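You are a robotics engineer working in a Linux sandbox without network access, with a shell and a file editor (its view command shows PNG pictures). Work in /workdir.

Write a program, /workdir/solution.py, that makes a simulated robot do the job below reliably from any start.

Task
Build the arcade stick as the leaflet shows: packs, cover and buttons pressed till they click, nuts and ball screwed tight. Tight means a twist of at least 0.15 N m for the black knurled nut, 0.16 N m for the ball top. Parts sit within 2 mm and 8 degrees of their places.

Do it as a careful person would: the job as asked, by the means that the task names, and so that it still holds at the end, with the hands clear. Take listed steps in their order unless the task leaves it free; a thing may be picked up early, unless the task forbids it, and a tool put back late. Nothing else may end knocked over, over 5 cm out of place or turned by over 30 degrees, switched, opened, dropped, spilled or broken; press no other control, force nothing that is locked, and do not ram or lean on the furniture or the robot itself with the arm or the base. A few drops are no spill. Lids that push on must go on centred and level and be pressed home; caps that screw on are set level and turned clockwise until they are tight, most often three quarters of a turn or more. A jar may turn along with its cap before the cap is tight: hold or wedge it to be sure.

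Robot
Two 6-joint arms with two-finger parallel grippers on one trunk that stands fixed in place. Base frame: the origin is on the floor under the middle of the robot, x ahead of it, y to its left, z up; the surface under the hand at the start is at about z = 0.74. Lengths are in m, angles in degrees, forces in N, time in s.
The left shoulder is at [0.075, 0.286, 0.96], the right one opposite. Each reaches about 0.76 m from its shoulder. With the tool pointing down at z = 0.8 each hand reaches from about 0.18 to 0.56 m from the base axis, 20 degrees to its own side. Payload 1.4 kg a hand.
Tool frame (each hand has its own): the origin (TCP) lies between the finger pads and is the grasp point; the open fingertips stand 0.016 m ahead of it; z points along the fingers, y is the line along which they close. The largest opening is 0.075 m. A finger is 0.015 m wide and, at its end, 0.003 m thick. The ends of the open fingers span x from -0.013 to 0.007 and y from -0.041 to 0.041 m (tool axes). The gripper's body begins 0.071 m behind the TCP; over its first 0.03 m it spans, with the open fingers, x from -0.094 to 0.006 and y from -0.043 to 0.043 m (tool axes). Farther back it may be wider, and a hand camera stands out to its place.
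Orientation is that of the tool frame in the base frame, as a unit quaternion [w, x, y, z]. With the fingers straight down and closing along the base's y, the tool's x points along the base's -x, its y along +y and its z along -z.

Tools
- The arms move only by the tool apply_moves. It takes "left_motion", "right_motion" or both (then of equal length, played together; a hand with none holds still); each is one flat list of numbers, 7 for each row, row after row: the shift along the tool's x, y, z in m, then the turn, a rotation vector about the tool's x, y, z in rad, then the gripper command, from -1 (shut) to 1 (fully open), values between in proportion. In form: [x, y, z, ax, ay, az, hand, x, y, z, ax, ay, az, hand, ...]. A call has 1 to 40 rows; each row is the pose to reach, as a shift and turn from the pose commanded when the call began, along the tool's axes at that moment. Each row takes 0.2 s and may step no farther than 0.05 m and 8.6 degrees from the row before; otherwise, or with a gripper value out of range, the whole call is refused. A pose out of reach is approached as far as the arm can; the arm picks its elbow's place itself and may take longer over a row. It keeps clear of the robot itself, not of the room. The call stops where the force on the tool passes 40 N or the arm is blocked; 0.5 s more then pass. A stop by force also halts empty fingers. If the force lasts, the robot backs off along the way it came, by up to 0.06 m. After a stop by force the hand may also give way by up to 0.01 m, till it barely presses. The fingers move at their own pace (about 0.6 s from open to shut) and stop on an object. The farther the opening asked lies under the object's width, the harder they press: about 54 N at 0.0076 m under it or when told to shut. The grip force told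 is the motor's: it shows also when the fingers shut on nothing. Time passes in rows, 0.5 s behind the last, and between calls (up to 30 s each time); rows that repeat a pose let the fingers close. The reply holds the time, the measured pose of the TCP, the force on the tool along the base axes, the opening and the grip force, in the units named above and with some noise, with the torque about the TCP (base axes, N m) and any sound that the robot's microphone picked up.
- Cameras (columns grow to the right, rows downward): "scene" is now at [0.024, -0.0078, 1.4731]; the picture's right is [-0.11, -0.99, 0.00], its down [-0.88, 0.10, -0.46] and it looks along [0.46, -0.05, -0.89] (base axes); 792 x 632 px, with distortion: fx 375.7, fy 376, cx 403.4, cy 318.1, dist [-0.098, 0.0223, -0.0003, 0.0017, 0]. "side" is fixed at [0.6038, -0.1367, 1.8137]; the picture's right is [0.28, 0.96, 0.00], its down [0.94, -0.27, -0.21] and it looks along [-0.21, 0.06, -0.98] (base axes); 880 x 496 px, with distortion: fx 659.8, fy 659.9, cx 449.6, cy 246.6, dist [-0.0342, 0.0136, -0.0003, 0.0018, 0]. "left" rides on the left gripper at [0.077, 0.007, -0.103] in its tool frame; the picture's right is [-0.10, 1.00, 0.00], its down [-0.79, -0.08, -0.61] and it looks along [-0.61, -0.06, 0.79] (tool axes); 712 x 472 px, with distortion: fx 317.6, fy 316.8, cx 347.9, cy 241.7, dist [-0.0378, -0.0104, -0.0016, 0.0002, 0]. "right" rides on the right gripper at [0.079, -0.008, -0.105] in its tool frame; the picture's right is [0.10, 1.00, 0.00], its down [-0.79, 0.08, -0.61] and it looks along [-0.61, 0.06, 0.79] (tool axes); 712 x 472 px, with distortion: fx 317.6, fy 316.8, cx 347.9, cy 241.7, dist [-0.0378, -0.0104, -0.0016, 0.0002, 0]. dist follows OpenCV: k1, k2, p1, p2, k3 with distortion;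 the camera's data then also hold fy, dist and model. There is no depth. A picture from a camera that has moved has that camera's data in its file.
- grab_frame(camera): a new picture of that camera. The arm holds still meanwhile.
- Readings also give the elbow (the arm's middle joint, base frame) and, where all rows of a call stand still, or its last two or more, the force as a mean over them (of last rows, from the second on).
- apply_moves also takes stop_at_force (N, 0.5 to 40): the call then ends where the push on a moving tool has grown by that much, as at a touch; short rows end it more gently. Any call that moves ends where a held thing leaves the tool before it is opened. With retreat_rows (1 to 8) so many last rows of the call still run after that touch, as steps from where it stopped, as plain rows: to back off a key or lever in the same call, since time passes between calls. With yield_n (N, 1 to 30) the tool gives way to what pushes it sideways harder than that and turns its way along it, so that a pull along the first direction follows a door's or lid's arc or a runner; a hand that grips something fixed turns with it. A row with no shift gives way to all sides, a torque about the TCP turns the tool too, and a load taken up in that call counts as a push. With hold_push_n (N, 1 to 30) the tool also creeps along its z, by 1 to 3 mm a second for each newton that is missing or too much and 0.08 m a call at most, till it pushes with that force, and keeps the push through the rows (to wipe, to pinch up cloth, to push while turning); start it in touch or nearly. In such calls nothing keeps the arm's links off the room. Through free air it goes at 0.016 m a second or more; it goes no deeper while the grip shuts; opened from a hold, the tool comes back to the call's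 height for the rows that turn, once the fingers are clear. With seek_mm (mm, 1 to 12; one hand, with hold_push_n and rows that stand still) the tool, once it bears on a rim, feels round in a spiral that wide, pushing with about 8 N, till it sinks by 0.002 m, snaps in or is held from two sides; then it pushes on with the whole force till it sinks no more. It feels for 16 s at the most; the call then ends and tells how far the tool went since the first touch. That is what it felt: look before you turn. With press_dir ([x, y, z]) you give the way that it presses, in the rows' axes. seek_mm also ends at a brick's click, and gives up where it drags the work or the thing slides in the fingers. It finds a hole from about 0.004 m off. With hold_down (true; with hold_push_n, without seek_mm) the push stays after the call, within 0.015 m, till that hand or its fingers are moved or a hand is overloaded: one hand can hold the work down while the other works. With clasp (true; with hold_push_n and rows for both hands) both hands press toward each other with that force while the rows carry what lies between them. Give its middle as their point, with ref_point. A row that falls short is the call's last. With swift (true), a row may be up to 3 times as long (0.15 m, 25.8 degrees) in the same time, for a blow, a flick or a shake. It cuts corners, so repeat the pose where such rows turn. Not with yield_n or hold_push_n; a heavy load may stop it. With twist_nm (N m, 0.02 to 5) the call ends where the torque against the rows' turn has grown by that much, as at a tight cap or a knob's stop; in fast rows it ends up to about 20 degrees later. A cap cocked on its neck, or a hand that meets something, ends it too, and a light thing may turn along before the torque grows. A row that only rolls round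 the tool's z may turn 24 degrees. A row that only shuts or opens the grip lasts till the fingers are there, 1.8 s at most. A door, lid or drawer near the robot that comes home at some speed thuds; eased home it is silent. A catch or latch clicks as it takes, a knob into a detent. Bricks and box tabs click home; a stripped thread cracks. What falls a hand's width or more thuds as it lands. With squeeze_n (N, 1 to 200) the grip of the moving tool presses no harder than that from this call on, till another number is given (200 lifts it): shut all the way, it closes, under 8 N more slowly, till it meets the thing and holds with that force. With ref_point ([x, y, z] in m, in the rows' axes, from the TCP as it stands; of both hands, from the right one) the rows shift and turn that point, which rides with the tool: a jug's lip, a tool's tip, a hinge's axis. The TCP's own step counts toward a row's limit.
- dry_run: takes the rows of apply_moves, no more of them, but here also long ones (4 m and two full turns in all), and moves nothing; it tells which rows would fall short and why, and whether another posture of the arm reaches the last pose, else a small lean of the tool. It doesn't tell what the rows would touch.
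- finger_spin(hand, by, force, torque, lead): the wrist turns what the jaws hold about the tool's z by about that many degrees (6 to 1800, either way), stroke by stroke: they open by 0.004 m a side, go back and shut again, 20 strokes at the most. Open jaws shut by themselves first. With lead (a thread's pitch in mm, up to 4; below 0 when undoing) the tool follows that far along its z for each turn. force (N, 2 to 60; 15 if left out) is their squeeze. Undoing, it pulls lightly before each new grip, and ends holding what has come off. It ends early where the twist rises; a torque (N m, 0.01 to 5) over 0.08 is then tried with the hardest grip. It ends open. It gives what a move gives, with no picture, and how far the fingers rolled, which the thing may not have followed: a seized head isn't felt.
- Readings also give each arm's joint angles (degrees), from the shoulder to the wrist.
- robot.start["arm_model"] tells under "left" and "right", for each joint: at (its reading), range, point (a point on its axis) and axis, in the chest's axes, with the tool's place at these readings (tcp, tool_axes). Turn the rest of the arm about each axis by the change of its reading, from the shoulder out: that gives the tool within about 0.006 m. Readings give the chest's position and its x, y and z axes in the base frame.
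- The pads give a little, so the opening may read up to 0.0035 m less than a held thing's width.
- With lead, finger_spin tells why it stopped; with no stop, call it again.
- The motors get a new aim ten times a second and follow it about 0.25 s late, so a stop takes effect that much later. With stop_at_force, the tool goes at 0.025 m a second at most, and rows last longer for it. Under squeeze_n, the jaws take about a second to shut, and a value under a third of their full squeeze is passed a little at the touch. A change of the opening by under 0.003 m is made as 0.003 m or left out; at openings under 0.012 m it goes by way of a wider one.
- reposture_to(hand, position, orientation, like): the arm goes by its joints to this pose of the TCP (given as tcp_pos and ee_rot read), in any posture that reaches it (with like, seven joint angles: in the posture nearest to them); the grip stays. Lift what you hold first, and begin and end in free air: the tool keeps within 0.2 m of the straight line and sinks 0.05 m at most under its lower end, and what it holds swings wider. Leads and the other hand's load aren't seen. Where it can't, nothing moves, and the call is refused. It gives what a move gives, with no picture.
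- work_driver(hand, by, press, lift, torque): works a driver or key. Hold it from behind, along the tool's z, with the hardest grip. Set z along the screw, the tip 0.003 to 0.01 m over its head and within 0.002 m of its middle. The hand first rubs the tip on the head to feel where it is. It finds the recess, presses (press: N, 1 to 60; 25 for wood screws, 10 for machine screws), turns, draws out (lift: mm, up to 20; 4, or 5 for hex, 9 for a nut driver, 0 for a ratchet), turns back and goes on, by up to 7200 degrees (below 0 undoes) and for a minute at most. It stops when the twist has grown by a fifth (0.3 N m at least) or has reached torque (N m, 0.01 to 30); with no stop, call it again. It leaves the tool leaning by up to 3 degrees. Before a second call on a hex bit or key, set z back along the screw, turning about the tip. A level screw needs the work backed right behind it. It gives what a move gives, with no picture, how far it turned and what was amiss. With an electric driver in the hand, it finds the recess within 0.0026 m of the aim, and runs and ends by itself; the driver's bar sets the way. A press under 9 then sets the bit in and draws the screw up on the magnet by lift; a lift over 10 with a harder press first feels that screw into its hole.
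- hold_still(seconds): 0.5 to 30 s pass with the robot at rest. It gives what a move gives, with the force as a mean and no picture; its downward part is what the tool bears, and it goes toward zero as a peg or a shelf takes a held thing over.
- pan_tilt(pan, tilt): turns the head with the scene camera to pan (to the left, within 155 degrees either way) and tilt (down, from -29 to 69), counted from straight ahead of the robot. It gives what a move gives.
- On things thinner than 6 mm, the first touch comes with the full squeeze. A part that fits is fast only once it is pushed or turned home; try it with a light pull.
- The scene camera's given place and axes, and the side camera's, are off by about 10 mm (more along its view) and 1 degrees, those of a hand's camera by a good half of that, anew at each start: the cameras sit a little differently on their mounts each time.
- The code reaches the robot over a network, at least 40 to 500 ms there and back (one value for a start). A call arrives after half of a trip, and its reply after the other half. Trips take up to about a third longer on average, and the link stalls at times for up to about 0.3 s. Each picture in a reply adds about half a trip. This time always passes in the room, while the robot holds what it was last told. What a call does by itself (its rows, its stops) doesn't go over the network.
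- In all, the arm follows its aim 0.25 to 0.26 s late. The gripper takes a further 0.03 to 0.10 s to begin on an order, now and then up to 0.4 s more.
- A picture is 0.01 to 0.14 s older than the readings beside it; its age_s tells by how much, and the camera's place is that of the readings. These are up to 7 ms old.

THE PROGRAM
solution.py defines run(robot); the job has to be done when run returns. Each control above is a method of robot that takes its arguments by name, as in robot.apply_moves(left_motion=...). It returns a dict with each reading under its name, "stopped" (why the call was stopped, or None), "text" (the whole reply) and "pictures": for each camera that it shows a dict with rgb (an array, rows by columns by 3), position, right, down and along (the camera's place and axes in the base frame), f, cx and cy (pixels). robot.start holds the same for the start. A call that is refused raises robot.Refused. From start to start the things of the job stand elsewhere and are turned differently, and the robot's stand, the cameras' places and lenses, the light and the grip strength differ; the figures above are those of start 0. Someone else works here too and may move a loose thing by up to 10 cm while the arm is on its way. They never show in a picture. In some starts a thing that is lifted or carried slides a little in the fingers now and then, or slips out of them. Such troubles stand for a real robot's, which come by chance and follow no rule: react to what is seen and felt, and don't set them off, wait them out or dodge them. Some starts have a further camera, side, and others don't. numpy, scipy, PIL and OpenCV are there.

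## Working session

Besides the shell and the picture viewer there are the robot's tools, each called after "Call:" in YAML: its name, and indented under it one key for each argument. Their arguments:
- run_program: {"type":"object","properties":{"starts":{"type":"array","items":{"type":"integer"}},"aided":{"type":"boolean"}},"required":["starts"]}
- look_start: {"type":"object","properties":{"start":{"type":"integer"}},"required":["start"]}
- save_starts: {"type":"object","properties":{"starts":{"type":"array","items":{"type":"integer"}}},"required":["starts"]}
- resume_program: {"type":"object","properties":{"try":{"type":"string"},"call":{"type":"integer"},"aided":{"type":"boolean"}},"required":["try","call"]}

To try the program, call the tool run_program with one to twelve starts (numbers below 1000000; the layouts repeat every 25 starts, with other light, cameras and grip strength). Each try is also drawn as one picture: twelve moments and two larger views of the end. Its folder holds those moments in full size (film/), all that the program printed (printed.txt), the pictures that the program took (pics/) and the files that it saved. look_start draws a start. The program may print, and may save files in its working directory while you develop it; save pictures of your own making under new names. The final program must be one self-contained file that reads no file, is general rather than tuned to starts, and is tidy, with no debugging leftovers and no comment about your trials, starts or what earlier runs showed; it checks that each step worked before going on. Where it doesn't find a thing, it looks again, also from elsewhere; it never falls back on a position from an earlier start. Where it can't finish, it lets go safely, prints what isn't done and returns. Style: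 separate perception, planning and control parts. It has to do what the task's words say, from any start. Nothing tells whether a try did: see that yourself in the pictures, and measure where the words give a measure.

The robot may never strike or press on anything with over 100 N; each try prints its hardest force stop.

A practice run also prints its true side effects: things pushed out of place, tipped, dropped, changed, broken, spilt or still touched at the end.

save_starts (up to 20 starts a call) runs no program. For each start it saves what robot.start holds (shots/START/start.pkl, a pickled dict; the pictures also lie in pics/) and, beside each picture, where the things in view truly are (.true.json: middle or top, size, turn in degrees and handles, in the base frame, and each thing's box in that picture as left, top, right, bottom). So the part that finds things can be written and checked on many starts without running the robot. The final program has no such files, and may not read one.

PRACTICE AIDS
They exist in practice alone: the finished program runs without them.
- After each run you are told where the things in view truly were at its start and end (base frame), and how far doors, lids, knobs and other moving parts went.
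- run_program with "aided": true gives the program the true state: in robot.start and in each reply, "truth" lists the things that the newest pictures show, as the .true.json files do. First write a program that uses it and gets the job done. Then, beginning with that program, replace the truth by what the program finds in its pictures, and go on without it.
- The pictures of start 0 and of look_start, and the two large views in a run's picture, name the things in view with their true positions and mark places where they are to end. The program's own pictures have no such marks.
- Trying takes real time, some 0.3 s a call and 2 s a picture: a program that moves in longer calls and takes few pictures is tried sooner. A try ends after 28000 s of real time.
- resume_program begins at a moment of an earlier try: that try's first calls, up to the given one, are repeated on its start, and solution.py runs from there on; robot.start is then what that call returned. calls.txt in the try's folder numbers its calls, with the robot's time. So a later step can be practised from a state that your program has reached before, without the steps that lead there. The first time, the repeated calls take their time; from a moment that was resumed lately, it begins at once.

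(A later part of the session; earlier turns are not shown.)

```bash
cd /workdir; cat src/l_job.py src/k_scout.py
```

```text
# ======================================================================================================================
# The job: building
# ======================================================================================================================

ATTEMPTS = 10
NUDGES = np.array([(1, 0, 0), (-1, 0, 0), (0, 1, 0), (0, -1, 0)]) * 0.8 * MM
SEATED_WITHIN = 2.5 * MM
LEAST_SURETY = 0.25


class Builder:
    def __init__(self, robot):
        self.robot, self.world = robot, World()
        self.crew = Crew(robot, self.world)
        self.scout = Scout(robot, self.world, self.crew)
        self.mounted, self.tries, self.nudges, self.is_upset = {}, Counter(), itertools.cycle(NUDGES), False

    def route(self, part, step):
        return Route(self.world, self.crew.planners, part, step)

    # Getting a part into the hand -------------------------------------------------------------------------------------

    def take(self, part, route):
        """Hovers over the part and looks at it afresh till the grasp stands; gives the hand that took it, and the grasp."""
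        kind, grasp = part.kind, route.grasp()
        for _ in range(4):
            if grasp is None:
                break
            hand = self.crew.use(grasp.hand)
            say("take", kind.name, grasp.hand, "cost %.1f" % grasp.cost, "lean %.0f" % angle_between(axis_of(grasp.tool), -Z), "width", grasp.width, "rough", grasp.is_rough)  # dev
            hand.approach(grasp.tool, HOVER, grasp.opening)
            planned, before = grasp, part.frame
            if not self.scout.is_still_there(hand.look(), part):
                raise Mishap(f"the {kind.name} is no longer where it was")
            grasp = planned.following(kind, before, part.frame) or route.grasp(favoured=planned)
            if grasp is not None and planned.is_like(grasp.hand, grasp.tool):
                self.world.failed_grasps.append(grasp)
                hand.pick(part, grasp)
                self.world.failed_grasps.clear()
                return hand, grasp
        part.setbacks += 1
        raise Mishap(f"no hand can take the {kind.name}")

    def set_down(self, hand, route):
        choice = route.to_station(hand.name, inverse(hand.in_hand), hand.width)
        if not np.isfinite(choice.cost):
            choice = route.to_mat(hand.name, hand.spheres(hand.width + 2 * RELEASE_GAP))
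        if not np.isfinite(choice.cost):
            raise Mishap(f"there is no room to set the {hand.part.kind.name} down")
        say("set down", place_of(choice.tool) / MM, "cost %.1f" % choice.cost, "lean %.0f" % angle_between(axis_of(choice.tool), -Z), "tilt %.0f" % angle_between(axis_of(choice.tool @ hand.in_hand), Z))  # dev
        hand.approach(choice.tool, 0.025)
        hand.glide(moved(choice.tool, -3 * MM * Z), step=4 * MM)
        hand.let_go("loose", hand.load)
        hand.rise()

    def empty_hands(self):
        hand = self.crew.holder()
        if hand is not None:
            self.crew.use(hand.name)
            self.set_down(hand, self.route(hand.part, next(step for step in LEAFLET_STEPS if step.kind is hand.part.kind)))

    def fetch(self, step):
        """Gets a part for the step into a hand that can put it on its seat, if need be by way of the mat."""
        for _ in range(5):
            part = self.scout.locate(step.kind, self.world.case @ step.seat)
            route = self.route(part, step)
            hand, grasp = self.take(part, route)
            hand.check_hold()
            if not grasp.is_rough and (self.scout.show(hand) if step.kind is BALL else hand.surety > LEAST_SURETY):
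                held = hand.name, inverse(hand.in_hand), hand.width
                cost = route.to_seat(*held).cost
                if cost < REGRASP_COST or cost < route.to_station(*held).cost:
                    return hand, route
            self.set_down(hand, route)
        raise Mishap(f"the {step.kind.name} could not be turned the right way")

    # Putting it on its seat -------------------------------------------------------------------------------------------

    def hover(self, hand, route, step):
        """Brings the part over its seat and sees how it sits in the fingers; gives the pose that it is to come down to."""
        for _ in range(3):
            choice = route.to_seat(hand.name, inverse(hand.in_hand), hand.width)
            if not np.isfinite(choice.cost):
                break
            frame = moved(choice.tool @ hand.in_hand, -step.let_go * Z)
            say("hover", "cost %.1f" % choice.cost, "lean %.0f" % angle_between(axis_of(choice.tool), -Z))  # dev
            hand.approach(choice.tool, step.entry - step.let_go + 0.016)
            if hand.check_hold():
                return frame
        raise Mishap(f"the {step.kind.name} has slid in the fingers")

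    def insert(self, hand, step, frame):
        """Lowers the held part into its seat; tells whether it went in."""
        fastening, heights, clicks = step.fastening, step.stages(), hand.arm.clicks
        for top, bottom in zip(heights, heights[1:]):
            hand.lower(frame, top, bottom)
            height = offset_of(hand.load, frame)[2]
            say("lowered", "to %.1f" % (bottom / MM), offset_of(hand.load, frame) / PU, hand.arm.reply[hand.name + "_wrist_force"])  # dev
            if height > bottom + 3.5 * MM:
                break
        if height > step.caught or not hand.has_width():
            return False
        if isinstance(fastening, Thread):
            hand.wind(hand.planner.first_stroke(hand.part, moved(frame, step.let_go * Z), hand.in_hand, hand.width + 2 * RELEASE_GAP))
            return hand.is_held_down()
        if isinstance(fastening, Snap) and fastening.while_held:
            hand.push(fastening.force, clicks)
            return hand.arm.clicks > clicks
        return True

    def mount(self, step):
        hand, route = self.fetch(step)
        part, clicks = hand.part, hand.arm.clicks
        for nudge in (np.zeros(3), np.zeros(3), next(self.nudges)):
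            frame = self.hover(hand, route, step)
            if self.insert(hand, step, moved(frame, nudge)):
                self.mounted[step], part.turned = part, 0.0
                hand.let_go("mounted", self.world.case @ step.seat)
                part.is_fast = isinstance(step.fastening, Snap) and hand.arm.clicks > clicks
                hand.rise(HOVER + step.entry / 2)
                return
            hand.rise(step.entry + 0.016 - offset_of(hand.load, frame)[2])
        raise Mishap(f"the {step.kind.name} did not go in")

    def unmount(self, step):
        part = self.mounted.pop(step)
        part.state, part.is_fast = "loose", False
        self.scout.inspect(part)

    # Making it fast ---------------------------------------------------------------------------------------------------

    def press(self, part, step):
        """Presses on the part with the shut fingertips till it clicks."""
        hand, tool = self.crew.best(lambda hand: hand.planner.pressing_pose(part, hand.arm.joints), f"press the {part.kind.name}")
        clicks = hand.arm.clicks
        say("press", hand.name, "lean %.0f" % angle_between(axis_of(tool), -Z))  # dev
        hand.approach(tool, step.let_go + 12 * MM, 0)
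        hand.glide(moved(tool, (step.let_go + 7 * MM) * Z), settle=True)
        hand.glide(moved(tool, (step.let_go - 9 * MM) * Z), step=4 * MM)
        hand.push(step.fastening.force, clicks)
        part.is_fast = hand.arm.clicks > clicks
        hand.rise()

    def screw(self, part, thread):
        """Turns the part down its thread, stroke by stroke, till it has withstood the twist again and again."""
        hand, tools = self.crew.best(lambda hand: hand.planner.best_stroke(part, thread), f"turn the {part.kind.name}")
        opening, stops = thread.width * MM + 2 * STROKE_GAP, 0
        say("screw", hand.name, "sweep", STROKE_STEP * (len(tools) - 1), "lean %.0f" % angle_between(axis_of(tools[0]), -Z))  # dev
        hand.approach(tools[0], 0.045, opening)
        hand.look()
        hand.come_down(tools[0], 0.025, opening)
        while not part.is_fast and part.turned < 2 * thread.length:
            angle, withstood = hand.stroke(tools, thread)
            part.turned, stops = part.turned + angle, stops + 1 if withstood else 0
            part.is_fast = stops >= (2 if part.turned > 0.8 * thread.length else 5)
            watch(hand, part)  # dev
        hand.grip(opening)
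        hand.rise(0.045)
        self.scout.check_case()

    def is_seated(self, part, within=SEATED_WITHIN):
        """Looks whether the part lies on its seat, and from elsewhere if that is not plain."""
        eyes = []
        for _ in range(3):
            picture = self.scout.face(place_of(part.frame), CLOSE_VIEW + 0.015, 45, eyes, part).look()
            eyes.append(picture.eye)
            if height_on_seat(picture, part) < within:
                return True
        return False

    # The steps --------------------------------------------------------------------------------------------------------

    def take_stock(self, step):
        """Finds out how things stand after a mishap."""
        self.empty_hands()
        self.scout.check_case()
        if step in self.mounted and not self.is_seated(self.mounted[step], step.caught):
            self.unmount(step)
        if self.tries[step] % 3 == 0:
            self.scout.find_parts_afresh()

    def carry_out(self, step):
        """Does one step of the leaflet, or what is left of it after a mishap."""
        self.tries[step] += 1
        if self.tries[step] > 1:
            self.take_stock(step)
        if step not in self.mounted:
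            self.mount(step)
        part = self.mounted[step]
        if isinstance(step.fastening, Thread):
            self.screw(part, step.fastening)
        for _ in range(2):
            if isinstance(step.fastening, Snap) and not part.is_fast:
                self.press(part, step)
        if not (part.is_fast if isinstance(step.fastening, Snap) else self.is_seated(part)):
            self.unmount(step)
            raise Mishap(f"the {part.kind.name} is not home on its seat")
        if step.fastening and not part.is_fast:
            print(f"not sure: the {part.kind.name} is down on its seat, but the fingers slip before it feels tight")

    def persist(self, action, *arguments):
        """Takes an action up again after each mishap; tells whether it got done."""
        for _ in range(ATTEMPTS):
            try:
                if self.is_upset:
                    self.is_upset = False
                    self.crew.recover()
                action(*arguments)
                return True
            except (Mishap, self.robot.Refused, ValueError) as mishap:
                print(f"mishap: {mishap}")
                say("MISHAP", mishap, traceback.format_exc() if isinstance(mishap, ValueError) else "")  # dev
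                self.is_upset = True
        return False

    def build(self):
        steps = list(LEAFLET_STEPS)
        if self.persist(self.scout.survey):
            while steps and self.persist(self.carry_out, steps[0]):
                steps.pop(0)
        self.persist(self.empty_hands)
        self.persist(self.crew.park)
        print("not done: " + ", ".join(step.kind.name for step in steps) if steps else "The arcade stick is built.")


def run(robot):
    Builder(robot).build()
# ======================================================================================================================
# The job: finding the case and the parts
# ======================================================================================================================

HEAD_POSES = [(0, 58), (15, 52), (-15, 52), (0, 66)]
CLOSE_VIEW, WIDE_VIEW = 0.155, 0.26


class Crew:
    """The two hands. One works while the other keeps out of its way."""

    def __init__(self, robot, world):
        self.hands = {name: Hand(robot, name, world) for name in SIDES}
        self.planners = {name: hand.planner for name, hand in self.hands.items()}

    def use(self, name):
        for other in self.hands.values():
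            if other.name != name:
                other.park()
        return self.hands.get(name)

    def park(self):
        self.use(None)

    def recover(self):
        for hand in self.hands.values():
            if not hand.is_parked():
                hand.recover()

    def other(self, hand):
        return next(other for other in self.hands.values() if other is not hand)

    def holder(self):
        return next((hand for hand in self.hands.values() if hand.part is not None), None)

    def best(self, propose, what):
        """The hand that has the better proposal, and its pose."""
        choice = min((propose(hand) for hand in self.hands.values()), key=cost_of)
        if not np.isfinite(choice.cost):
            raise OutOfReach(f"no hand can {what}")
        return self.use(choice.hand), choice.tool


class Scout:
    """Keeps the world up to date: it takes pictures where they are needed."""

    def __init__(self, robot, world, crew):
        self.robot, self.world, self.crew = robot, world, crew
        self.head_poses = itertools.cycle(HEAD_POSES)

    def scene_picture(self):
        """A picture of the whole bench, with its camera placed by the case. The first one tells where the case is."""
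        self.crew.park()
        for pan, tilt in itertools.islice(self.head_poses, len(HEAD_POSES)):
            self.robot.pan_tilt(pan=pan, tilt=tilt)
            picture = Picture(self.robot.grab_frame(camera="scene")["pictures"]["scene"])
            guess = search_case(picture, picture.free, shift(0.475, 0, CASE_TOP), 0.25, range(-6, 7, 3))
            fit = fit_pose(CASE_FACE, [(picture, picture.free)], guess, belief(15, 1), reaches=(3, 2, 2))
            say("case", place_of(fit.frame) / MM, "support %.2f" % fit.support)  # dev
            if self.world.case is None and fit.support > 0.4:
                self.world.set_bench(standing(fit.frame))
                note("case", case=self.world.case)  # dev
            if self.world.case is not None and gap(fit.frame, self.world.case)[0] < 0.05:
                picture.camera = self.world.case @ inverse(fit.frame) @ picture.camera
                self.world.leaflet = find_leaflet(picture, self.world.bench)
                note("scene", picture=picture)  # dev
                return picture
        raise Mishap("the case was not found")

    def find_parts_afresh(self):
        picture = self.scene_picture()
        self.world.forget_loose_parts()
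        find_parts(self.world, picture, self.world.lacking(self.world.parts), 0.15)

    def survey(self):
        """Finds the case and the parts roughly, and calibrates each arm on the case."""
        self.find_parts_afresh()
        for name in SIDES:
            hand = self.crew.use(name)
            for posture in hand.planner.practice_views(hand.arm.joints, 6):
                hand.go_by_joints(posture)
                hand.look()
            if len(hand.calibration.sightings) < 4:
                raise Mishap(f"the {name} hand's camera did not find the case")

    def face(self, target, distance, slant, avoid=(), but=None):
        """Brings the camera of the handier hand to bear on a point."""
        hand, tool = self.crew.best(lambda hand: hand.planner.viewpoint(target, hand.arm.joints, distance, slant, Z, avoid, but),
                                    "look there")
        hand.go(tool, FULL_OPENING)
        return hand

    def check_case(self):
        self.face(place_of(self.world.case), WIDE_VIEW, 15).look(case_in_doubt=True)

    def examine(self, picture, part):
        """Brings a loose part and its neighbours up to date from a close view; tells whether the part is there."""
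        overview = Overview(self.world, picture)
        there = identify(overview, part)
        for other in self.world.loose_parts():
            if other is not part and not other.views and other in self.world.parts and shows_well(picture, other, part):
                if not identify(overview, other) and other.support < 0.4:
                    self.world.parts.remove(other)
        return there

    def is_still_there(self, picture, part):
        """Examines a part once more. Where one was missed before and then found again, it is just hard to see."""
        kind, place = part.kind, place_of(part.frame)
        there = self.examine(picture, part) or any(norm(place - other) < 4 * MM for other in self.world.missed_places)
        if not there:
            self.world.missed_places.append(place)
        return there and part.kind is kind

    def inspect(self, part):
        """Looks at a loose part from close by, and again from elsewhere unless it plainly stands there."""
        part.views, eyes, misses = [], [], 0
        with suppress(OutOfReach):
            while misses < 3 and len(eyes) < 5 and part in self.world.parts:
                picture = self.face(place_of(part.frame), CLOSE_VIEW + part.kind.shape.radius, 28, eyes, part).look()
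                eyes.append(picture.eye)
                if not self.examine(picture, part):
                    misses += 1
                elif not part.rivals and len(part.views) >= self.world.views_needed(part):
                    break
        if not part.views:
            self.world.blanks.append((part.kind, place_of(part.frame)))
            self.world.lose(part)

    def confirmed(self, kind, seat):
        """Inspects what seems to lie on the case, where it is in the way, and then what may be of this kind, till one is."""
        for part in self.world.loose_parts():
            if not part.views and self.world.inside_case(place_of(part.frame)) > 0:
                self.inspect(part)
        while True:
            candidates = [part for part in self.world.loose_parts()
                          if part.kind is kind or not part.views and part.kind in self.world.lookalikes(kind)]
            if not candidates:
                return None
            part = min(candidates, key=lambda part: (part.kind is not kind, part.setbacks, gap(part.frame, seat)[0]))
            self.inspect(part)
            if part.views and part.kind is kind:
                return part

    def search_pictures(self, kind):
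        """Pictures of where such a part was last, of the whole bench, and of each stretch of it from close by."""
        last_places = [self.world.last_places.pop(kind)] if kind in self.world.last_places else []
        yield from self.wide_views(last_places)
        yield self.scene_picture(), 0.15
        yield from self.wide_views(self.world.stretches())

    def wide_views(self, places):
        for place in places:
            with suppress(OutOfReach):
                yield self.face(np.r_[place[:2], self.world.floor(place)], WIDE_VIEW, 10).look(), 0.3

    def locate(self, kind, seat):
        """A loose part of this kind that has just been seen from close by. One that has got lost is looked for first."""
        part, pictures = None if kind in self.world.last_places else self.confirmed(kind, seat), self.search_pictures(kind)
        while part is None:
            picture, least_score = next(pictures, (None, None))
            if picture is None:
                self.world.forget_loose_parts()
                raise Mishap(f"no {kind.name} was found")
            find_parts(self.world, picture, self.world.lacking(self.world.parts), least_score)
            part = self.confirmed(kind, seat)
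        return part

    def show(self, hand):
        """Shows the held ball to the other hand's camera to find its bore; tells whether it was found."""
        viewer, part = self.crew.other(hand), hand.part
        for _ in range(3):
            showing = hand.planner.showing_pose(hand.in_hand, hand.arm.joints, hand.spheres())
            if showing.tool is None:
                break
            hand.go(showing.tool)
            part.frame, self.world.raised_hands[hand.name] = hand.load, hand.tool
            view = viewer.planner.viewpoint(place_of(part.frame), viewer.arm.joints, 0.2, 20, -axis_of(part.frame))
            if view.tool is None:
                break
            viewer.go(view.tool, FULL_OPENING)
            picture = viewer.look()
            in_front = [hull for hull in hand.hulls()
                        if norm(hull.mean(0) - picture.eye) < norm(place_of(part.frame) - picture.eye) - 8 * MM]
            found = find_bore(part, picture, picture.without(in_front, 4), 10 * MM)
            hand.in_hand = pose((inverse(hand.tool) @ part.frame)[:3, :3], place_of(hand.in_hand))
            viewer.park()
            if found:
                return True
        return False
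```

```bash
cd /workdir; cat src/h_parts.py
```

```text
# ======================================================================================================================
# Perception: the parts
# ======================================================================================================================

CELL, RING, SEARCH_REACH = 2 * MM, 4 * MM, 20 * MM
BEYOND_DOUBT, PLAINLY_THERE, STILL_THERE, CLOSE_CALL = 0.85, 0.75, 0.5, 0.08
JOLT = np.r_[np.array([8, 4, 5]) * MM, np.array([10, 15, 5]) * DEG]
GLOSS_ALLOWANCES = {NUT: (0.1, 0.5), SLEEVE: (0.1, 0.5), WASHER: (0.25, 0.5), COVER: (0.25, 0), BUTTONS["white"]: (0.15, 0.8)}
HUES = dict(red=(5, 2.3), orange=(36, 2.2), yellow=(55, 2.2), green=(130, 1.35), blue=(-144, 1.3), purple=(-86, 0.65))
HUE_CIRCLE = np.exp(2j * np.pi * np.arange(3) / 3) * np.sqrt(2 / 3)


def likeness(colour, departure):
    """How well departures from the bare surface's colour (as logarithms) suit a part of this colour, from 0 to 1."""
    brightness, chroma = departure.mean(-1), departure @ HUE_CIRCLE
    if colour in HUES:
        hue, strength = HUES[colour]
        off_hue = np.angle(chroma * np.exp(-1j * hue * DEG), deg=True)
        return np.clip(2.5 * abs(chroma) / strength - 0.5, 0, 1) * np.exp(-(off_hue / 15) ** 4)
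    shade = dict(white=brightness / 0.5, black=-brightness / 1.6 - 0.15, grey=brightness / 0.3)[colour]
    return np.clip(shade, 0, 1) * np.clip(2 - abs(chroma) / 0.25, 0, 1)


def blurred(image, weights, width):
    """A weighted mean over a neighbourhood that is `width` cells wide."""
    weights = weights.astype(np.float32)[..., None]
    stack = np.dstack([image.reshape(weights.shape[:2] + (-1,)) * weights, weights]).astype(np.float32)
    coarse = max(1, int(width / 2))
    small = cv2.GaussianBlur(cv2.resize(stack, None, fx=1 / coarse, fy=1 / coarse, interpolation=cv2.INTER_AREA), (0, 0), width / coarse)
    stack = cv2.resize(small, stack.shape[1::-1])
    return (stack[..., :-1] / (stack[..., -1:] + 1e-4)).reshape(image.shape)


class Overview:
    """A picture as seen from above: how each cell of the bench departs from the colour of the bare surface there."""

    def __init__(self, world, picture):
        self.world, self.picture = world, picture
        xs, ys = (np.arange(low - 0.03, high + 0.03, CELL) for low, high in TABLE_AREA.T)
        cells = grid(xs, ys, [0.0]).reshape(len(xs), len(ys), 3)
        case, mat, table = world.inside_case(carry(world.bench, cells)), inside_by(MAT_AREA, cells), inside_by(TABLE_AREA, cells)
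        self.corner = cells[0, 0].copy()
        cells[case < 0, 2] = MAT_TOP - CASE_TOP
        self.places = carry(world.bench, cells)
        self.pixels = picture.project(self.places)
        uprights = [carry(thing.frame, piece.corners) for thing in world.uprights() for piece in thing.shape.pieces]
        self.shown = np.where(case < 0, picture.is_free(self.pixels, picture.without(uprights, 1)),
                              picture.is_free(self.pixels, picture.without(uprights[1:], 1)))
        self.plain = self.shown & ((case < 0) | picture.is_free(self.pixels, picture.without(world.dark_marks(), 2)))
        self.plain &= (abs(case) > 3 * MM) & (abs(mat + 1 * MM) > 3 * MM) & (table > 3 * MM)
        colours = np.log(sample(picture.light, self.pixels) + DARK_NOISE)
        self.ground = np.zeros_like(colours)
        for surface in (case > 0, (case <= 0) & (mat > 0), mat <= 0):
            bare = self.plain & surface
            if bare.any():
                usual = np.median(colours[bare], 0)
                ground = usual
                for tolerance in (1.0, 0.6, 0.35):
                    ground = usual + blurred(colours - usual, bare & (norm(colours - ground) < tolerance), 14)
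                self.ground[surface] = ground[surface]
        self.departure = colours - self.ground

    def usable(self, kind):
        return (self.shown if kind.colour in HUES else self.plain).astype(np.uint8)

    def spots(self, kind, free, count):
        """The pixels and places at which the bench looks most like this kind of part."""
        usable = self.usable(kind) & self.picture.is_free(self.pixels, free)
        like, width = likeness(kind.colour, self.departure), 0.6 * np.ptp(kind.shape.corners, axis=0)[:2].min() / 2 / CELL
        response = blurred(like * usable, 0.4 + 0.6 * usable, width) - 0.8 * blurred(like, usable, 3 * width)
        peaks = np.argwhere((response >= cv2.dilate(response, np.ones((7, 7)))) & (response > 0.06))
        found = []
        for place in self.places[tuple(peaks[np.argsort(-response[tuple(peaks.T)])].T)]:
            if len(found) < count and all(norm(place - other) > 1.3 * kind.shape.radius for other in found):
                found.append(place)
        return found


def oddness(frame):
    return np.interp(frame[2, 2], (-0.8, -0.5, 0.98, 1), (0.08, 0.04, 0.04, 0))


class Patch:
    """A finer look at an overview round one spot, for matching silhouettes against the colour of a kind of part."""

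    def __init__(self, overview, kind, free, spot, reach):
        self.world, self.picture, self.view = overview.world, overview.picture, (overview.picture, free)
        self.kind, self.spot = kind, spot
        self.cell = 2 * MM if kind.is_large else 1 * MM
        self.half = int((1.5 * kind.shape.radius + reach + 2 * RING) / self.cell)
        self.reach, steps = int(reach / self.cell), np.arange(-self.half, self.half + 1) * self.cell
        places = spot + grid(steps, steps, [0.0]).reshape(len(steps), len(steps), 3)
        pixels, cells = self.picture.project(places), ((self.world.on_bench(places) - overview.corner) / CELL)[..., 1::-1]
        departure = np.log(sample(self.picture.light, pixels) + DARK_NOISE) - sample(overview.ground, cells, cv2.INTER_NEAREST)
        self.usable = (self.picture.is_free(pixels, free) & self.picture.is_free(cells, overview.usable(kind))).astype(np.float32)
        self.like = np.max([likeness(colour, departure) for colour in (kind.colour, kind.label) if colour], 0).astype(np.float32) * self.usable

    def flattened(self, points):
        """Where the lines of sight through points meet the level of the spot."""
        eye = self.picture.eye
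        return eye + (points - eye) * ((self.spot[2] - eye[2]) / (points[..., 2:] - eye[2]))

    def lifted(self, place, z):
        eye = self.picture.eye
        return eye + (place - eye) * (z - eye[2]) / (place[2] - eye[2])

    def scores(self, frame, reach):
        """By how much the colour suits the part better inside its silhouette than round it, for each shift."""
        half = self.half - reach
        inside = np.zeros((2 * half + 1,) * 2, np.uint8)
        for piece in self.kind.shape.pieces:
            cells = (self.flattened(carry(frame, piece.corners)) - self.spot)[:, 1::-1] / self.cell + half
            middle = cells.mean(0)
            outline = cv2.convexHull(np.round((cells - 0.4 * unit(cells - middle)) * 16).astype(np.int32))
            cv2.fillConvexPoly(inside, outline, 1, shift=4)
        ring = cv2.dilate(inside, cv2.getStructuringElement(cv2.MORPH_ELLIPSE, (2 * int(RING / self.cell) + 1,) * 2)) - inside
        means = [cv2.matchTemplate(self.like, mask, cv2.TM_CCORR)
                 / np.maximum(cv2.matchTemplate(self.usable, mask, cv2.TM_CCORR), least * mask.sum() + 1)
                 for mask, least in ((inside.astype(np.float32), 0.75), (ring.astype(np.float32), 0.4))]
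        return means[0] - means[1]

    def match(self, attitude):
        """The best score of the part in this attitude, and its pose."""
        height = self.world.resting(self.kind, attitude, self.spot)[2, 3]
        scores = self.scores(pose(attitude[:3, :3], self.lifted(self.spot, height)), self.reach)
        place = self.spot + np.r_[np.subtract(np.unravel_index(scores.argmax(), scores.shape), self.reach), 0] * self.cell
        height = self.world.resting(self.kind, attitude, self.lifted(place, height))[2, 3]
        return scores.max(), pose(attitude[:3, :3], self.lifted(place, height))

    def score(self, frame):
        middle = self.reach
        offset = (self.flattened(place_of(frame)) - self.spot) / self.cell
        row, column = np.clip(np.round(offset[:2]), -middle, middle).astype(int)
        return self.scores(moved(frame, self.lifted(self.spot - np.array([row, column, 0]) * self.cell, frame[2, 3])
                                 - self.lifted(self.spot, frame[2, 3])), middle)[middle + row, middle + column]

    def backing(self, frame):
        """What the silhouette adds to the evidence of the edges. Gloss may take it away, and the cover's misleads."""
        allowance, weight = GLOSS_ALLOWANCES.get(self.kind, (0, 1))
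        return allowance + weight * max(self.score(frame), 0)

    def matches(self):
        """Scores and poses, best first."""
        attitudes = likely_attitudes(self.world, self.kind, self.lifted(self.spot, self.spot[2] + 5 * MM))
        found = [(score - oddness(frame), frame) for score, frame in map(self.match, attitudes)]
        return sorted(found, key=lambda item: -item[0])


def levelled(kind, frame):
    """The attitude in which the part can rest that is nearest to the given one."""
    up, ups = frame[2, :3], (np.array(kind.rests)[:, None] @ kind.spins)[..., 2, :3].reshape(-1, 3)
    nearest = ups[(ups @ up).argmax()]
    if kind.is_round:
        nearest = np.r_[unit(up[:2] + 1e-9) * norm(nearest[:2]), nearest[2]]
    return pose((swing_onto(swing(frame, nearest), Z) @ frame)[:3, :3], place_of(frame))


def likely_attitudes(world, kind, point):
    """The ways in which a part may lie at a point; at the mat's edge it may lean outward."""
    yaws = turn(Z, np.arange(0, 360, 15))
    groups = [yaws[:round(kind.period / 15) if abs(rest[2, 2]) > 0.99 else 24] @ rest for rest in world.rests(kind)]
    if world.at_mat_edge(kind, point) and not kind.is_large:
        local = world.on_bench(point)
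        insides = np.r_[local[:2] - MAT_AREA[0], MAT_AREA[1] - local[:2]]
        hinge = swing(world.bench, np.array([-Y, X, Y, -X])[insides.argmin()])
        groups += [turn(hinge, tilt) @ groups[0] for tilt in ((15, 30, 45) if kind.is_round else (18,))]
    return np.concatenate(groups[:1] if kind in (BALL, COVER) else groups)


def centred(kind, picture, free, frame, reach):
    """The pose, at the same height, at which the part's edges lie best on those of the picture."""
    _, shifted = best_shift(kind.shape, picture, free, frame, reach / picture.pixel_size(place_of(frame)))
    return pose(frame[:3, :3], picture.on_level(picture.project(place_of(shifted)), frame[2, 3])[0])


def distinct(kind, scored, count):
    """The best-scoring poses that differ in attitude."""
    chosen = []
    for _, frame in sorted(scored, key=lambda item: -item[0]):
        if len(chosen) < count and all(kind.turn_between(frame, other) > 18 for other in chosen):
            chosen.append(frame)
    return chosen


def drafted(patch, frame):
    """The score and the pose of a part that is fitted to one view, free to lean."""
    fit = fit_pose(patch.kind.shape, [patch.view], frame, belief((10, 10, 3), (12, 12, 20)), reaches=(6, 3, 2))
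    return scrutiny(patch.kind.shape, *patch.view, fit.frame) + patch.backing(fit.frame), fit.frame


def drafts_by_silhouette(patch):
    """Scores and poses that begin from where the colours suit the part."""
    kind = patch.kind
    matches = [(score + (frame[2, 2] > 0.999 and kind.is_round), frame) for score, frame in patch.matches()]
    best = sorted(score for score, _ in matches)[-2:][0]
    return [drafted(patch, centred(kind, *patch.view, frame, 3 * MM if best > 0.45 else SEARCH_REACH))
            for frame in distinct(kind, [match for match in matches if match[0] > best - 0.25], 32)]


def drafts_by_outline(patch, point):
    """Scores and poses that begin from where the edges suit the part. Gloss and shade spoil a colourless silhouette."""
    world, kind = patch.world, patch.kind
    if kind is WASHER and norm(point - world.washer_place) < 0.025:
        point = world.washer_place
    attitudes = likely_attitudes(world, kind, point)
    if world.at_mat_edge(kind, point):
        attitudes = np.concatenate([attitudes, turn(Z, np.arange(0, 360, 45)) @ turn(Y, 22)])
    return [drafted(patch, centred(kind, *patch.view, world.resting(kind, attitude, point), SEARCH_REACH)) for attitude in attitudes]


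def drafts_by_top(kind, picture, free, frame, reach):
    """Scores and poses at which a box's top, level with that at `frame`, lies on edges. A glossy box shows little else."""
    corner = kind.shape.corners.max(0)
    sides, inner, half = np.round(corner[:2] / MM).astype(int), int(reach / MM), int((norm(corner) + reach) / MM)
    steps, near = np.arange(-half, half + 1) * MM, slice(half - inner, half + inner + 1)
    pixels = picture.project(place_of(frame) + grid(steps, steps, corner[2:]).reshape(len(steps), len(steps), 3))
    view, drafts = np.dstack([sample(np.log(picture.light.mean(-1) + DARK_NOISE), pixels), picture.is_free(pixels, free)]), []

    def on_two_sides(grey, shown, apart, length):
        change = abs(cv2.blur(np.roll(grey, 1, 0) - np.roll(grey, -1, 0), (9, 1)))
        edges = cv2.blur(np.where(shown > 0.99, clearness(cv2.dilate(change, np.ones((3, 1)))), 0.3), (2 * length, 1))
        return (np.roll(edges, apart, 0) + np.roll(edges, -apart, 0))[near, near]

    for yaw in np.arange(0, 180, 1.5):
        grey, shown = cv2.split(cv2.warpAffine(view, cv2.getRotationMatrix2D((half, half), -yaw, 1), view.shape[:2]))
        scores = on_two_sides(grey, shown, *sides) + on_two_sides(grey.T, shown.T, *sides[::-1]).T
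        offset = np.subtract(np.unravel_index(scores.argmax(), scores.shape), inner) * MM
        drafts.append((scores.max(), pose(place=place_of(frame)) @ turn(Z, yaw) @ shift(*offset)))
    return drafts


def drafts_by_trial(kind, frames, views):
    """Poses of a large part that may lean on something. The best so far are jolted and fitted anew, round after round."""
    random, scored = np.random.default_rng(0), []
    for _ in range(5):
        starts = [frame @ twist(jolt) for frame in frames for jolt in random.normal(0, JOLT, (50 // len(frames) + 1, 6))]
        fits = [fit_pose(kind.shape, views, start, belief(20, 20), reaches=(12, 8, 5, 3, 2)).frame for start in starts]
        scored += [(np.mean([scrutiny(kind.shape, *view, frame) for view in views]), frame) for frame in fits]
        frames = distinct(kind, scored, 3)
    return products(np.array(frames), turn(X, [0, 180]))


def ways_to_rest(world, kind, frame, views):
    """A part fitted as lying flat and, where that differs, as leaning on something; each with how unlikely that is."""
    flat = world.resting(kind, frame if kind is BALL else levelled(kind, frame), place_of(frame))
    turns = (0.01, 0.01) if kind is BALL else ((1, 1, 25), (15, 15, 25))
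    flat = fit_pose(kind.shape, views, flat, belief((10, 10, 0.5), turns[0])).frame
    leaning = fit_pose(kind.shape, views, frame, belief((10, 10, 3), turns[1])).frame
    yield flat, oddness(flat)
    if angle_between(leaning[2, :3], flat[2, :3]) > 7 or abs(leaning[2, 3] - flat[2, 3]) > 4.5 * MM:
        yield leaning, oddness(flat) + (0.03 if world.at_mat_edge(kind, place_of(leaning)) else 0.12)


def drafts_near(overview, view, part):
    """The likeliest poses near a part's supposed place, each with the patch of its kind, for all that may lie there."""
    world, point, drafts = overview.world, place_of(part.frame), []
    spot = overview.picture.on_level(overview.picture.project(point), world.floor(point))[0]
    for kind in world.lookalikes(part.kind):
        patch = Patch(overview, kind, view[1], spot, SEARCH_REACH)
        if kind is COVER:
            scored = drafts_by_top(kind, *view, world.resting(kind, UPRIGHT, point), 3 * SEARCH_REACH)
        else:
            scored = drafts_by_outline(patch, point) if kind in (NUT, WASHER, SLEEVE) else drafts_by_silhouette(patch)
        frames = distinct(kind, scored, 8 if kind is NUT else 3)
        if kind is COVER:
            frames = [world.resting(kind, frame @ rest, place_of(frame)) for frame in frames for rest in world.rests(kind)]
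        if world.may_have_tumbled(kind):
            frames.append(part.frame)
        drafts += [(patch, frame) for frame in frames]
    return drafts


@dataclass
class Verdict:
    """How plainly the last view shows a part, and the other poses that suit the views nearly as well."""
    score: float
    kind: Kind
    frame: np.ndarray
    rivals: list


def recognise(drafts, views):
    """Chooses the draft that suits the views best. Each view may be a little off."""
    found = []
    for patch, draft in drafts:
        for frame, handicap in ways_to_rest(patch.world, patch.kind, draft, views):
            eased = [fit_pose(patch.kind.shape, [view], frame, belief((2, 2, 0.7), 1), reaches=(4, 3, 2)).frame for view in views]
            scores = [scrutiny(patch.kind.shape, *view, own) for view, own in zip(views, eased)]
            scores[-1] += patch.backing(eased[-1])
            found.append((np.mean(scores) - handicap, scores[-1], patch.kind, eased[-1]))
    best, score, kind, frame = max(found, key=lambda item: item[0])
    rivals = [other for rank, _, other_kind, other in found if rank > best - CLOSE_CALL
              and (other_kind is not kind or kind is not BALL and kind.turn_between(frame, other) > 25)]
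    return Verdict(score, kind, frame, rivals)


def identify(overview, part):
    """Brings a loose part up to date from a close view; tells whether it is there. Earlier views count unless it has moved."""
    world, picture = overview.world, overview.picture
    views = [(picture, picture.without(world.hulls(but=part, unchecked=False)))]
    drafts = drafts_near(overview, views[0], part)
    verdict = recognise(drafts, views)
    if world.may_have_tumbled(part.kind) and (verdict.score < BEYOND_DOUBT or abs(verdict.frame[2, 2]) < 0.99):
        drafts += [(drafts[0][0], frame) for frame in drafts_by_trial(part.kind, [frame for _, frame in drafts], part.views[-2:] + views)]
        verdict = recognise(drafts, views)
    if part.views:
        drafts += [(drafts[0][0], frame) for frame in [part.frame] + part.rivals]
        known = recognise([draft for draft in drafts if gap(draft[1], part.frame)[0] < 12 * MM], part.views[-3:] + views)
        if known.score > STILL_THERE and (known.score > verdict.score - 0.4 or gap(verdict.frame, known.frame)[0] < 5 * MM):
            verdict, views = known, part.views[-3:] + views
    score, kind, frame = verdict.score, verdict.kind, verdict.frame
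    say("identify", part.kind.name, "->", kind.name, "views", len(views), "rivals", len(verdict.rivals), "score %.2f" % score, "tilt %.0f" % angle_between(axis_of(frame), Z), "slant %.0f" % angle_between(picture.eye - place_of(frame), Z), offset_of(frame, part.frame)[:3] / MM, place_of(frame) / MM)  # dev
    note("fit", number=picture.number, kind=kind.name, frame=frame, score=score, views=len(views), before=part.frame, was=part.kind.name, had=len(part.views))  # dev
    part.support = score
    if len(views) == 1 and score < PLAINLY_THERE:
        part.views = []
        return False
    if kind is BALL and part.kind is BALL:
        frame = pose(part.frame[:3, :3], place_of(frame))
    part.kind, part.frame, part.views, part.rivals = kind, frame, views, verdict.rivals
    for other in world.parts_at(place_of(frame)):
        if other.state == "loose" and not other.views:
            world.parts.remove(other)
    if kind is BALL:
        find_bore(part, *views[-1], 2 * MM)
    return True


def shows_well(picture, part, target):
    """Whether a close view of one part is also good for another."""
    place = place_of(part.frame)
    return (gap(part.frame, target.frame)[0] < 0.12 and angle_between(picture.eye - place, Z) < 50
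            and picture.is_free(picture.project(place + 0.02 * np.c_[circle(8), np.zeros(8)])).all())


def find_parts(world, picture, wanted, least_score):
    """Looks for the wanted kinds of part, plainest first, wherever no part is known to be; adds them to the world."""
    overview = Overview(world, picture)
    for kinds in SEARCH_ORDER:
        missing = [kind for kind in wanted if kind in kinds]
        if not missing:
            continue
        free = picture.without(world.hulls(), 1)
        spots = overview.spots(missing[0], free, len(missing) + 4)
        best = {kind: [Patch(overview, kind, free, spot, 5 * MM + kind.shape.radius ** 2 / 0.11).matches()[0] for spot in spots]
                for kind in set(missing)}
        note("candidates", best={kind.name: value for kind, value in best.items()})  # dev
        scores = np.array([[-1 if world.is_blank(kind, place_of(frame)) else score for score, frame in best[kind]]
                           for kind in missing])
        for row, column in zip(*linear_sum_assignment(-scores)):
            frame = best[missing[row]][column][1]
            if scores[row, column] > least_score and not world.parts_at(place_of(frame)):
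                world.parts.append(Part(missing[row], frame, support=scores[row, column]))


def find_bore(part, picture, free, reach):
    """Turns the ball's frame to where its bore shows, or else to where it may yet be; tells whether it shows."""
    _, frame = best_shift(BALL.shape, picture, free, part.frame, reach / picture.pixel_size(place_of(part.frame)))
    frame = fit_pose(BALL.shape, [(picture, free)], frame, belief(5, 0.01)).frame
    directions = spread_directions(4000)
    first = unit(np.cross(directions, [0.48, 0.6, 0.64]))
    rings = directions[:, None] + np.multiply.outer([0.1, 0.28], circle(8) @ np.stack([first, np.cross(directions, first)], 1))
    pixels = picture.project(carry(frame, BALL_RADIUS * MM * unit(rings)))
    inside, outside = np.log(sample(picture.light, pixels) + DARK_NOISE)
    shown = angle_between(swing(frame, directions), picture.eye - place_of(frame)) < 60
    shown &= picture.is_free(pixels[1], free).all(-1) & (np.median(outside[..., 0] - outside[..., 1], -1) > 0.8)
    darkness = shown * (np.quantile(outside[..., 0], 0.25, axis=-1) - inside[..., 0].mean(-1))
    seen, bore_at = darkness.max() > 0.45, -Z
    if seen:
        bore_at = unit(np.maximum(darkness - 0.6 * darkness.max(), 0) @ directions)
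        part.unseen = directions[angle_between(directions, bore_at) < 10]
    else:
        for candidates in (part.unseen, spread_directions(500)):
            part.unseen = candidates[~shown[(candidates @ directions.T).argmax(1)]]
            if len(part.unseen) > 5:
                break
        if shown[0]:
            crowds = (part.unseen @ part.unseen.T > np.cos(25 * DEG)).sum(1)
            bore_at = part.unseen[(crowds * (3 - part.unseen[:, 2])).argmax()]
    rotation = swing_onto(-Z, bore_at)
    say("bore", seen, "%.2f" % darkness.max(), "shown", shown.sum(), "turned %.0f" % angle_between(-Z, bore_at), "tilt %.0f" % angle_between(swing(part.frame, bore_at), -Z), offset_of(frame, part.frame)[:3] / MM)  # dev
    note("bore", number=picture.number, frame=frame @ rotation, seen=seen, darkness=darkness.max())  # dev
    part.frame, part.unseen = part.frame @ rotation, part.unseen @ rotation[:3, :3]
    return seen


def at_like_distance(eye, frame, before):
    """A small part's size in a picture tells little of its distance. That is mostly kept, unless the part has plainly slid."""
    sight, move = unit(place_of(before) - eye), place_of(frame) - place_of(before)
    along = sight * (move @ sight)
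    return moved(frame, -along * np.interp(norm(move - along), (2 * MM, 4 * MM), (0.75, 0)))


def fit_held(picture, kind, in_hand, surety):
    """The pose in the tool's frame of a part between the fingers, and the best evidence that there has been for it.

    A part that has shown more plainly before is taken to have moved only where that fits much better.
    """
    tool, shape, views = picture.tool, kind.shape_over_case, [(picture, picture.free)]
    slack = belief((2, 0.4, 2), (1, 0.01 if kind is BALL else 3, 1), tool)
    stayed = fit_pose(shape, views, tool @ in_hand, belief(0.2, 0.2), reaches=(3, 2))
    eased, *slid = (fit_pose(shape, views, tool @ shift(*slide) @ in_hand, slack, reaches=(6, 4, 3, 2, 2))
                    for slide in np.array([(0, 0, 0), (0, 0, 5), (4, 0, 0), (-4, 0, 0)]) * MM)
    slipped = max(slid, key=lambda fit: fit.evidence)
    handicap = 0.15 if eased.evidence < surety - 0.1 else -0.03
    _, fit = max([(stayed.evidence, stayed), (eased.evidence - handicap, eased), (slipped.evidence - 0.15, slipped)],
                 key=lambda item: item[0])
    frame = at_like_distance(picture.eye, fit.frame, tool @ in_hand) if kind.is_round else fit.frame
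    say("held", kind.name, "evidence %.2f %.2f %.2f" % (stayed.evidence, eased.evidence, slipped.evidence), "support %.2f" % fit.support, fit.count, offset_of(inverse(tool) @ frame, in_hand) / PU)  # dev
    note("held", number=picture.number, kind=kind.name, frame=frame, before=tool @ in_hand, evidence=fit.evidence)  # dev
    return inverse(tool) @ frame, max(surety, fit.evidence) if fit is stayed else fit.evidence


def height_on_seat(picture, part):
    """How far a mounted part shows above its seat; NaN if it doesn't show there."""
    fits = [fit_pose(part.kind.shape_over_case, [(picture, picture.free)], moved(part.frame, lift * Z), belief((0.7, 0.7, 3), 1.5))
            for lift in (0, 5 * MM)]
    fit = max(fits, key=lambda fit: fit.evidence)
    say("seated", part.kind.name, "evidence %.2f" % fit.evidence, "support %.2f" % fit.support, fit.count, offset_of(fit.frame, part.frame) / PU)  # dev
    note("seated", number=picture.number, kind=part.kind.name, frame=fit.frame, before=part.frame, evidence=fit.evidence)  # dev
    return offset_of(fit.frame, part.frame)[2] if fit.evidence > 0.45 else np.nan
```

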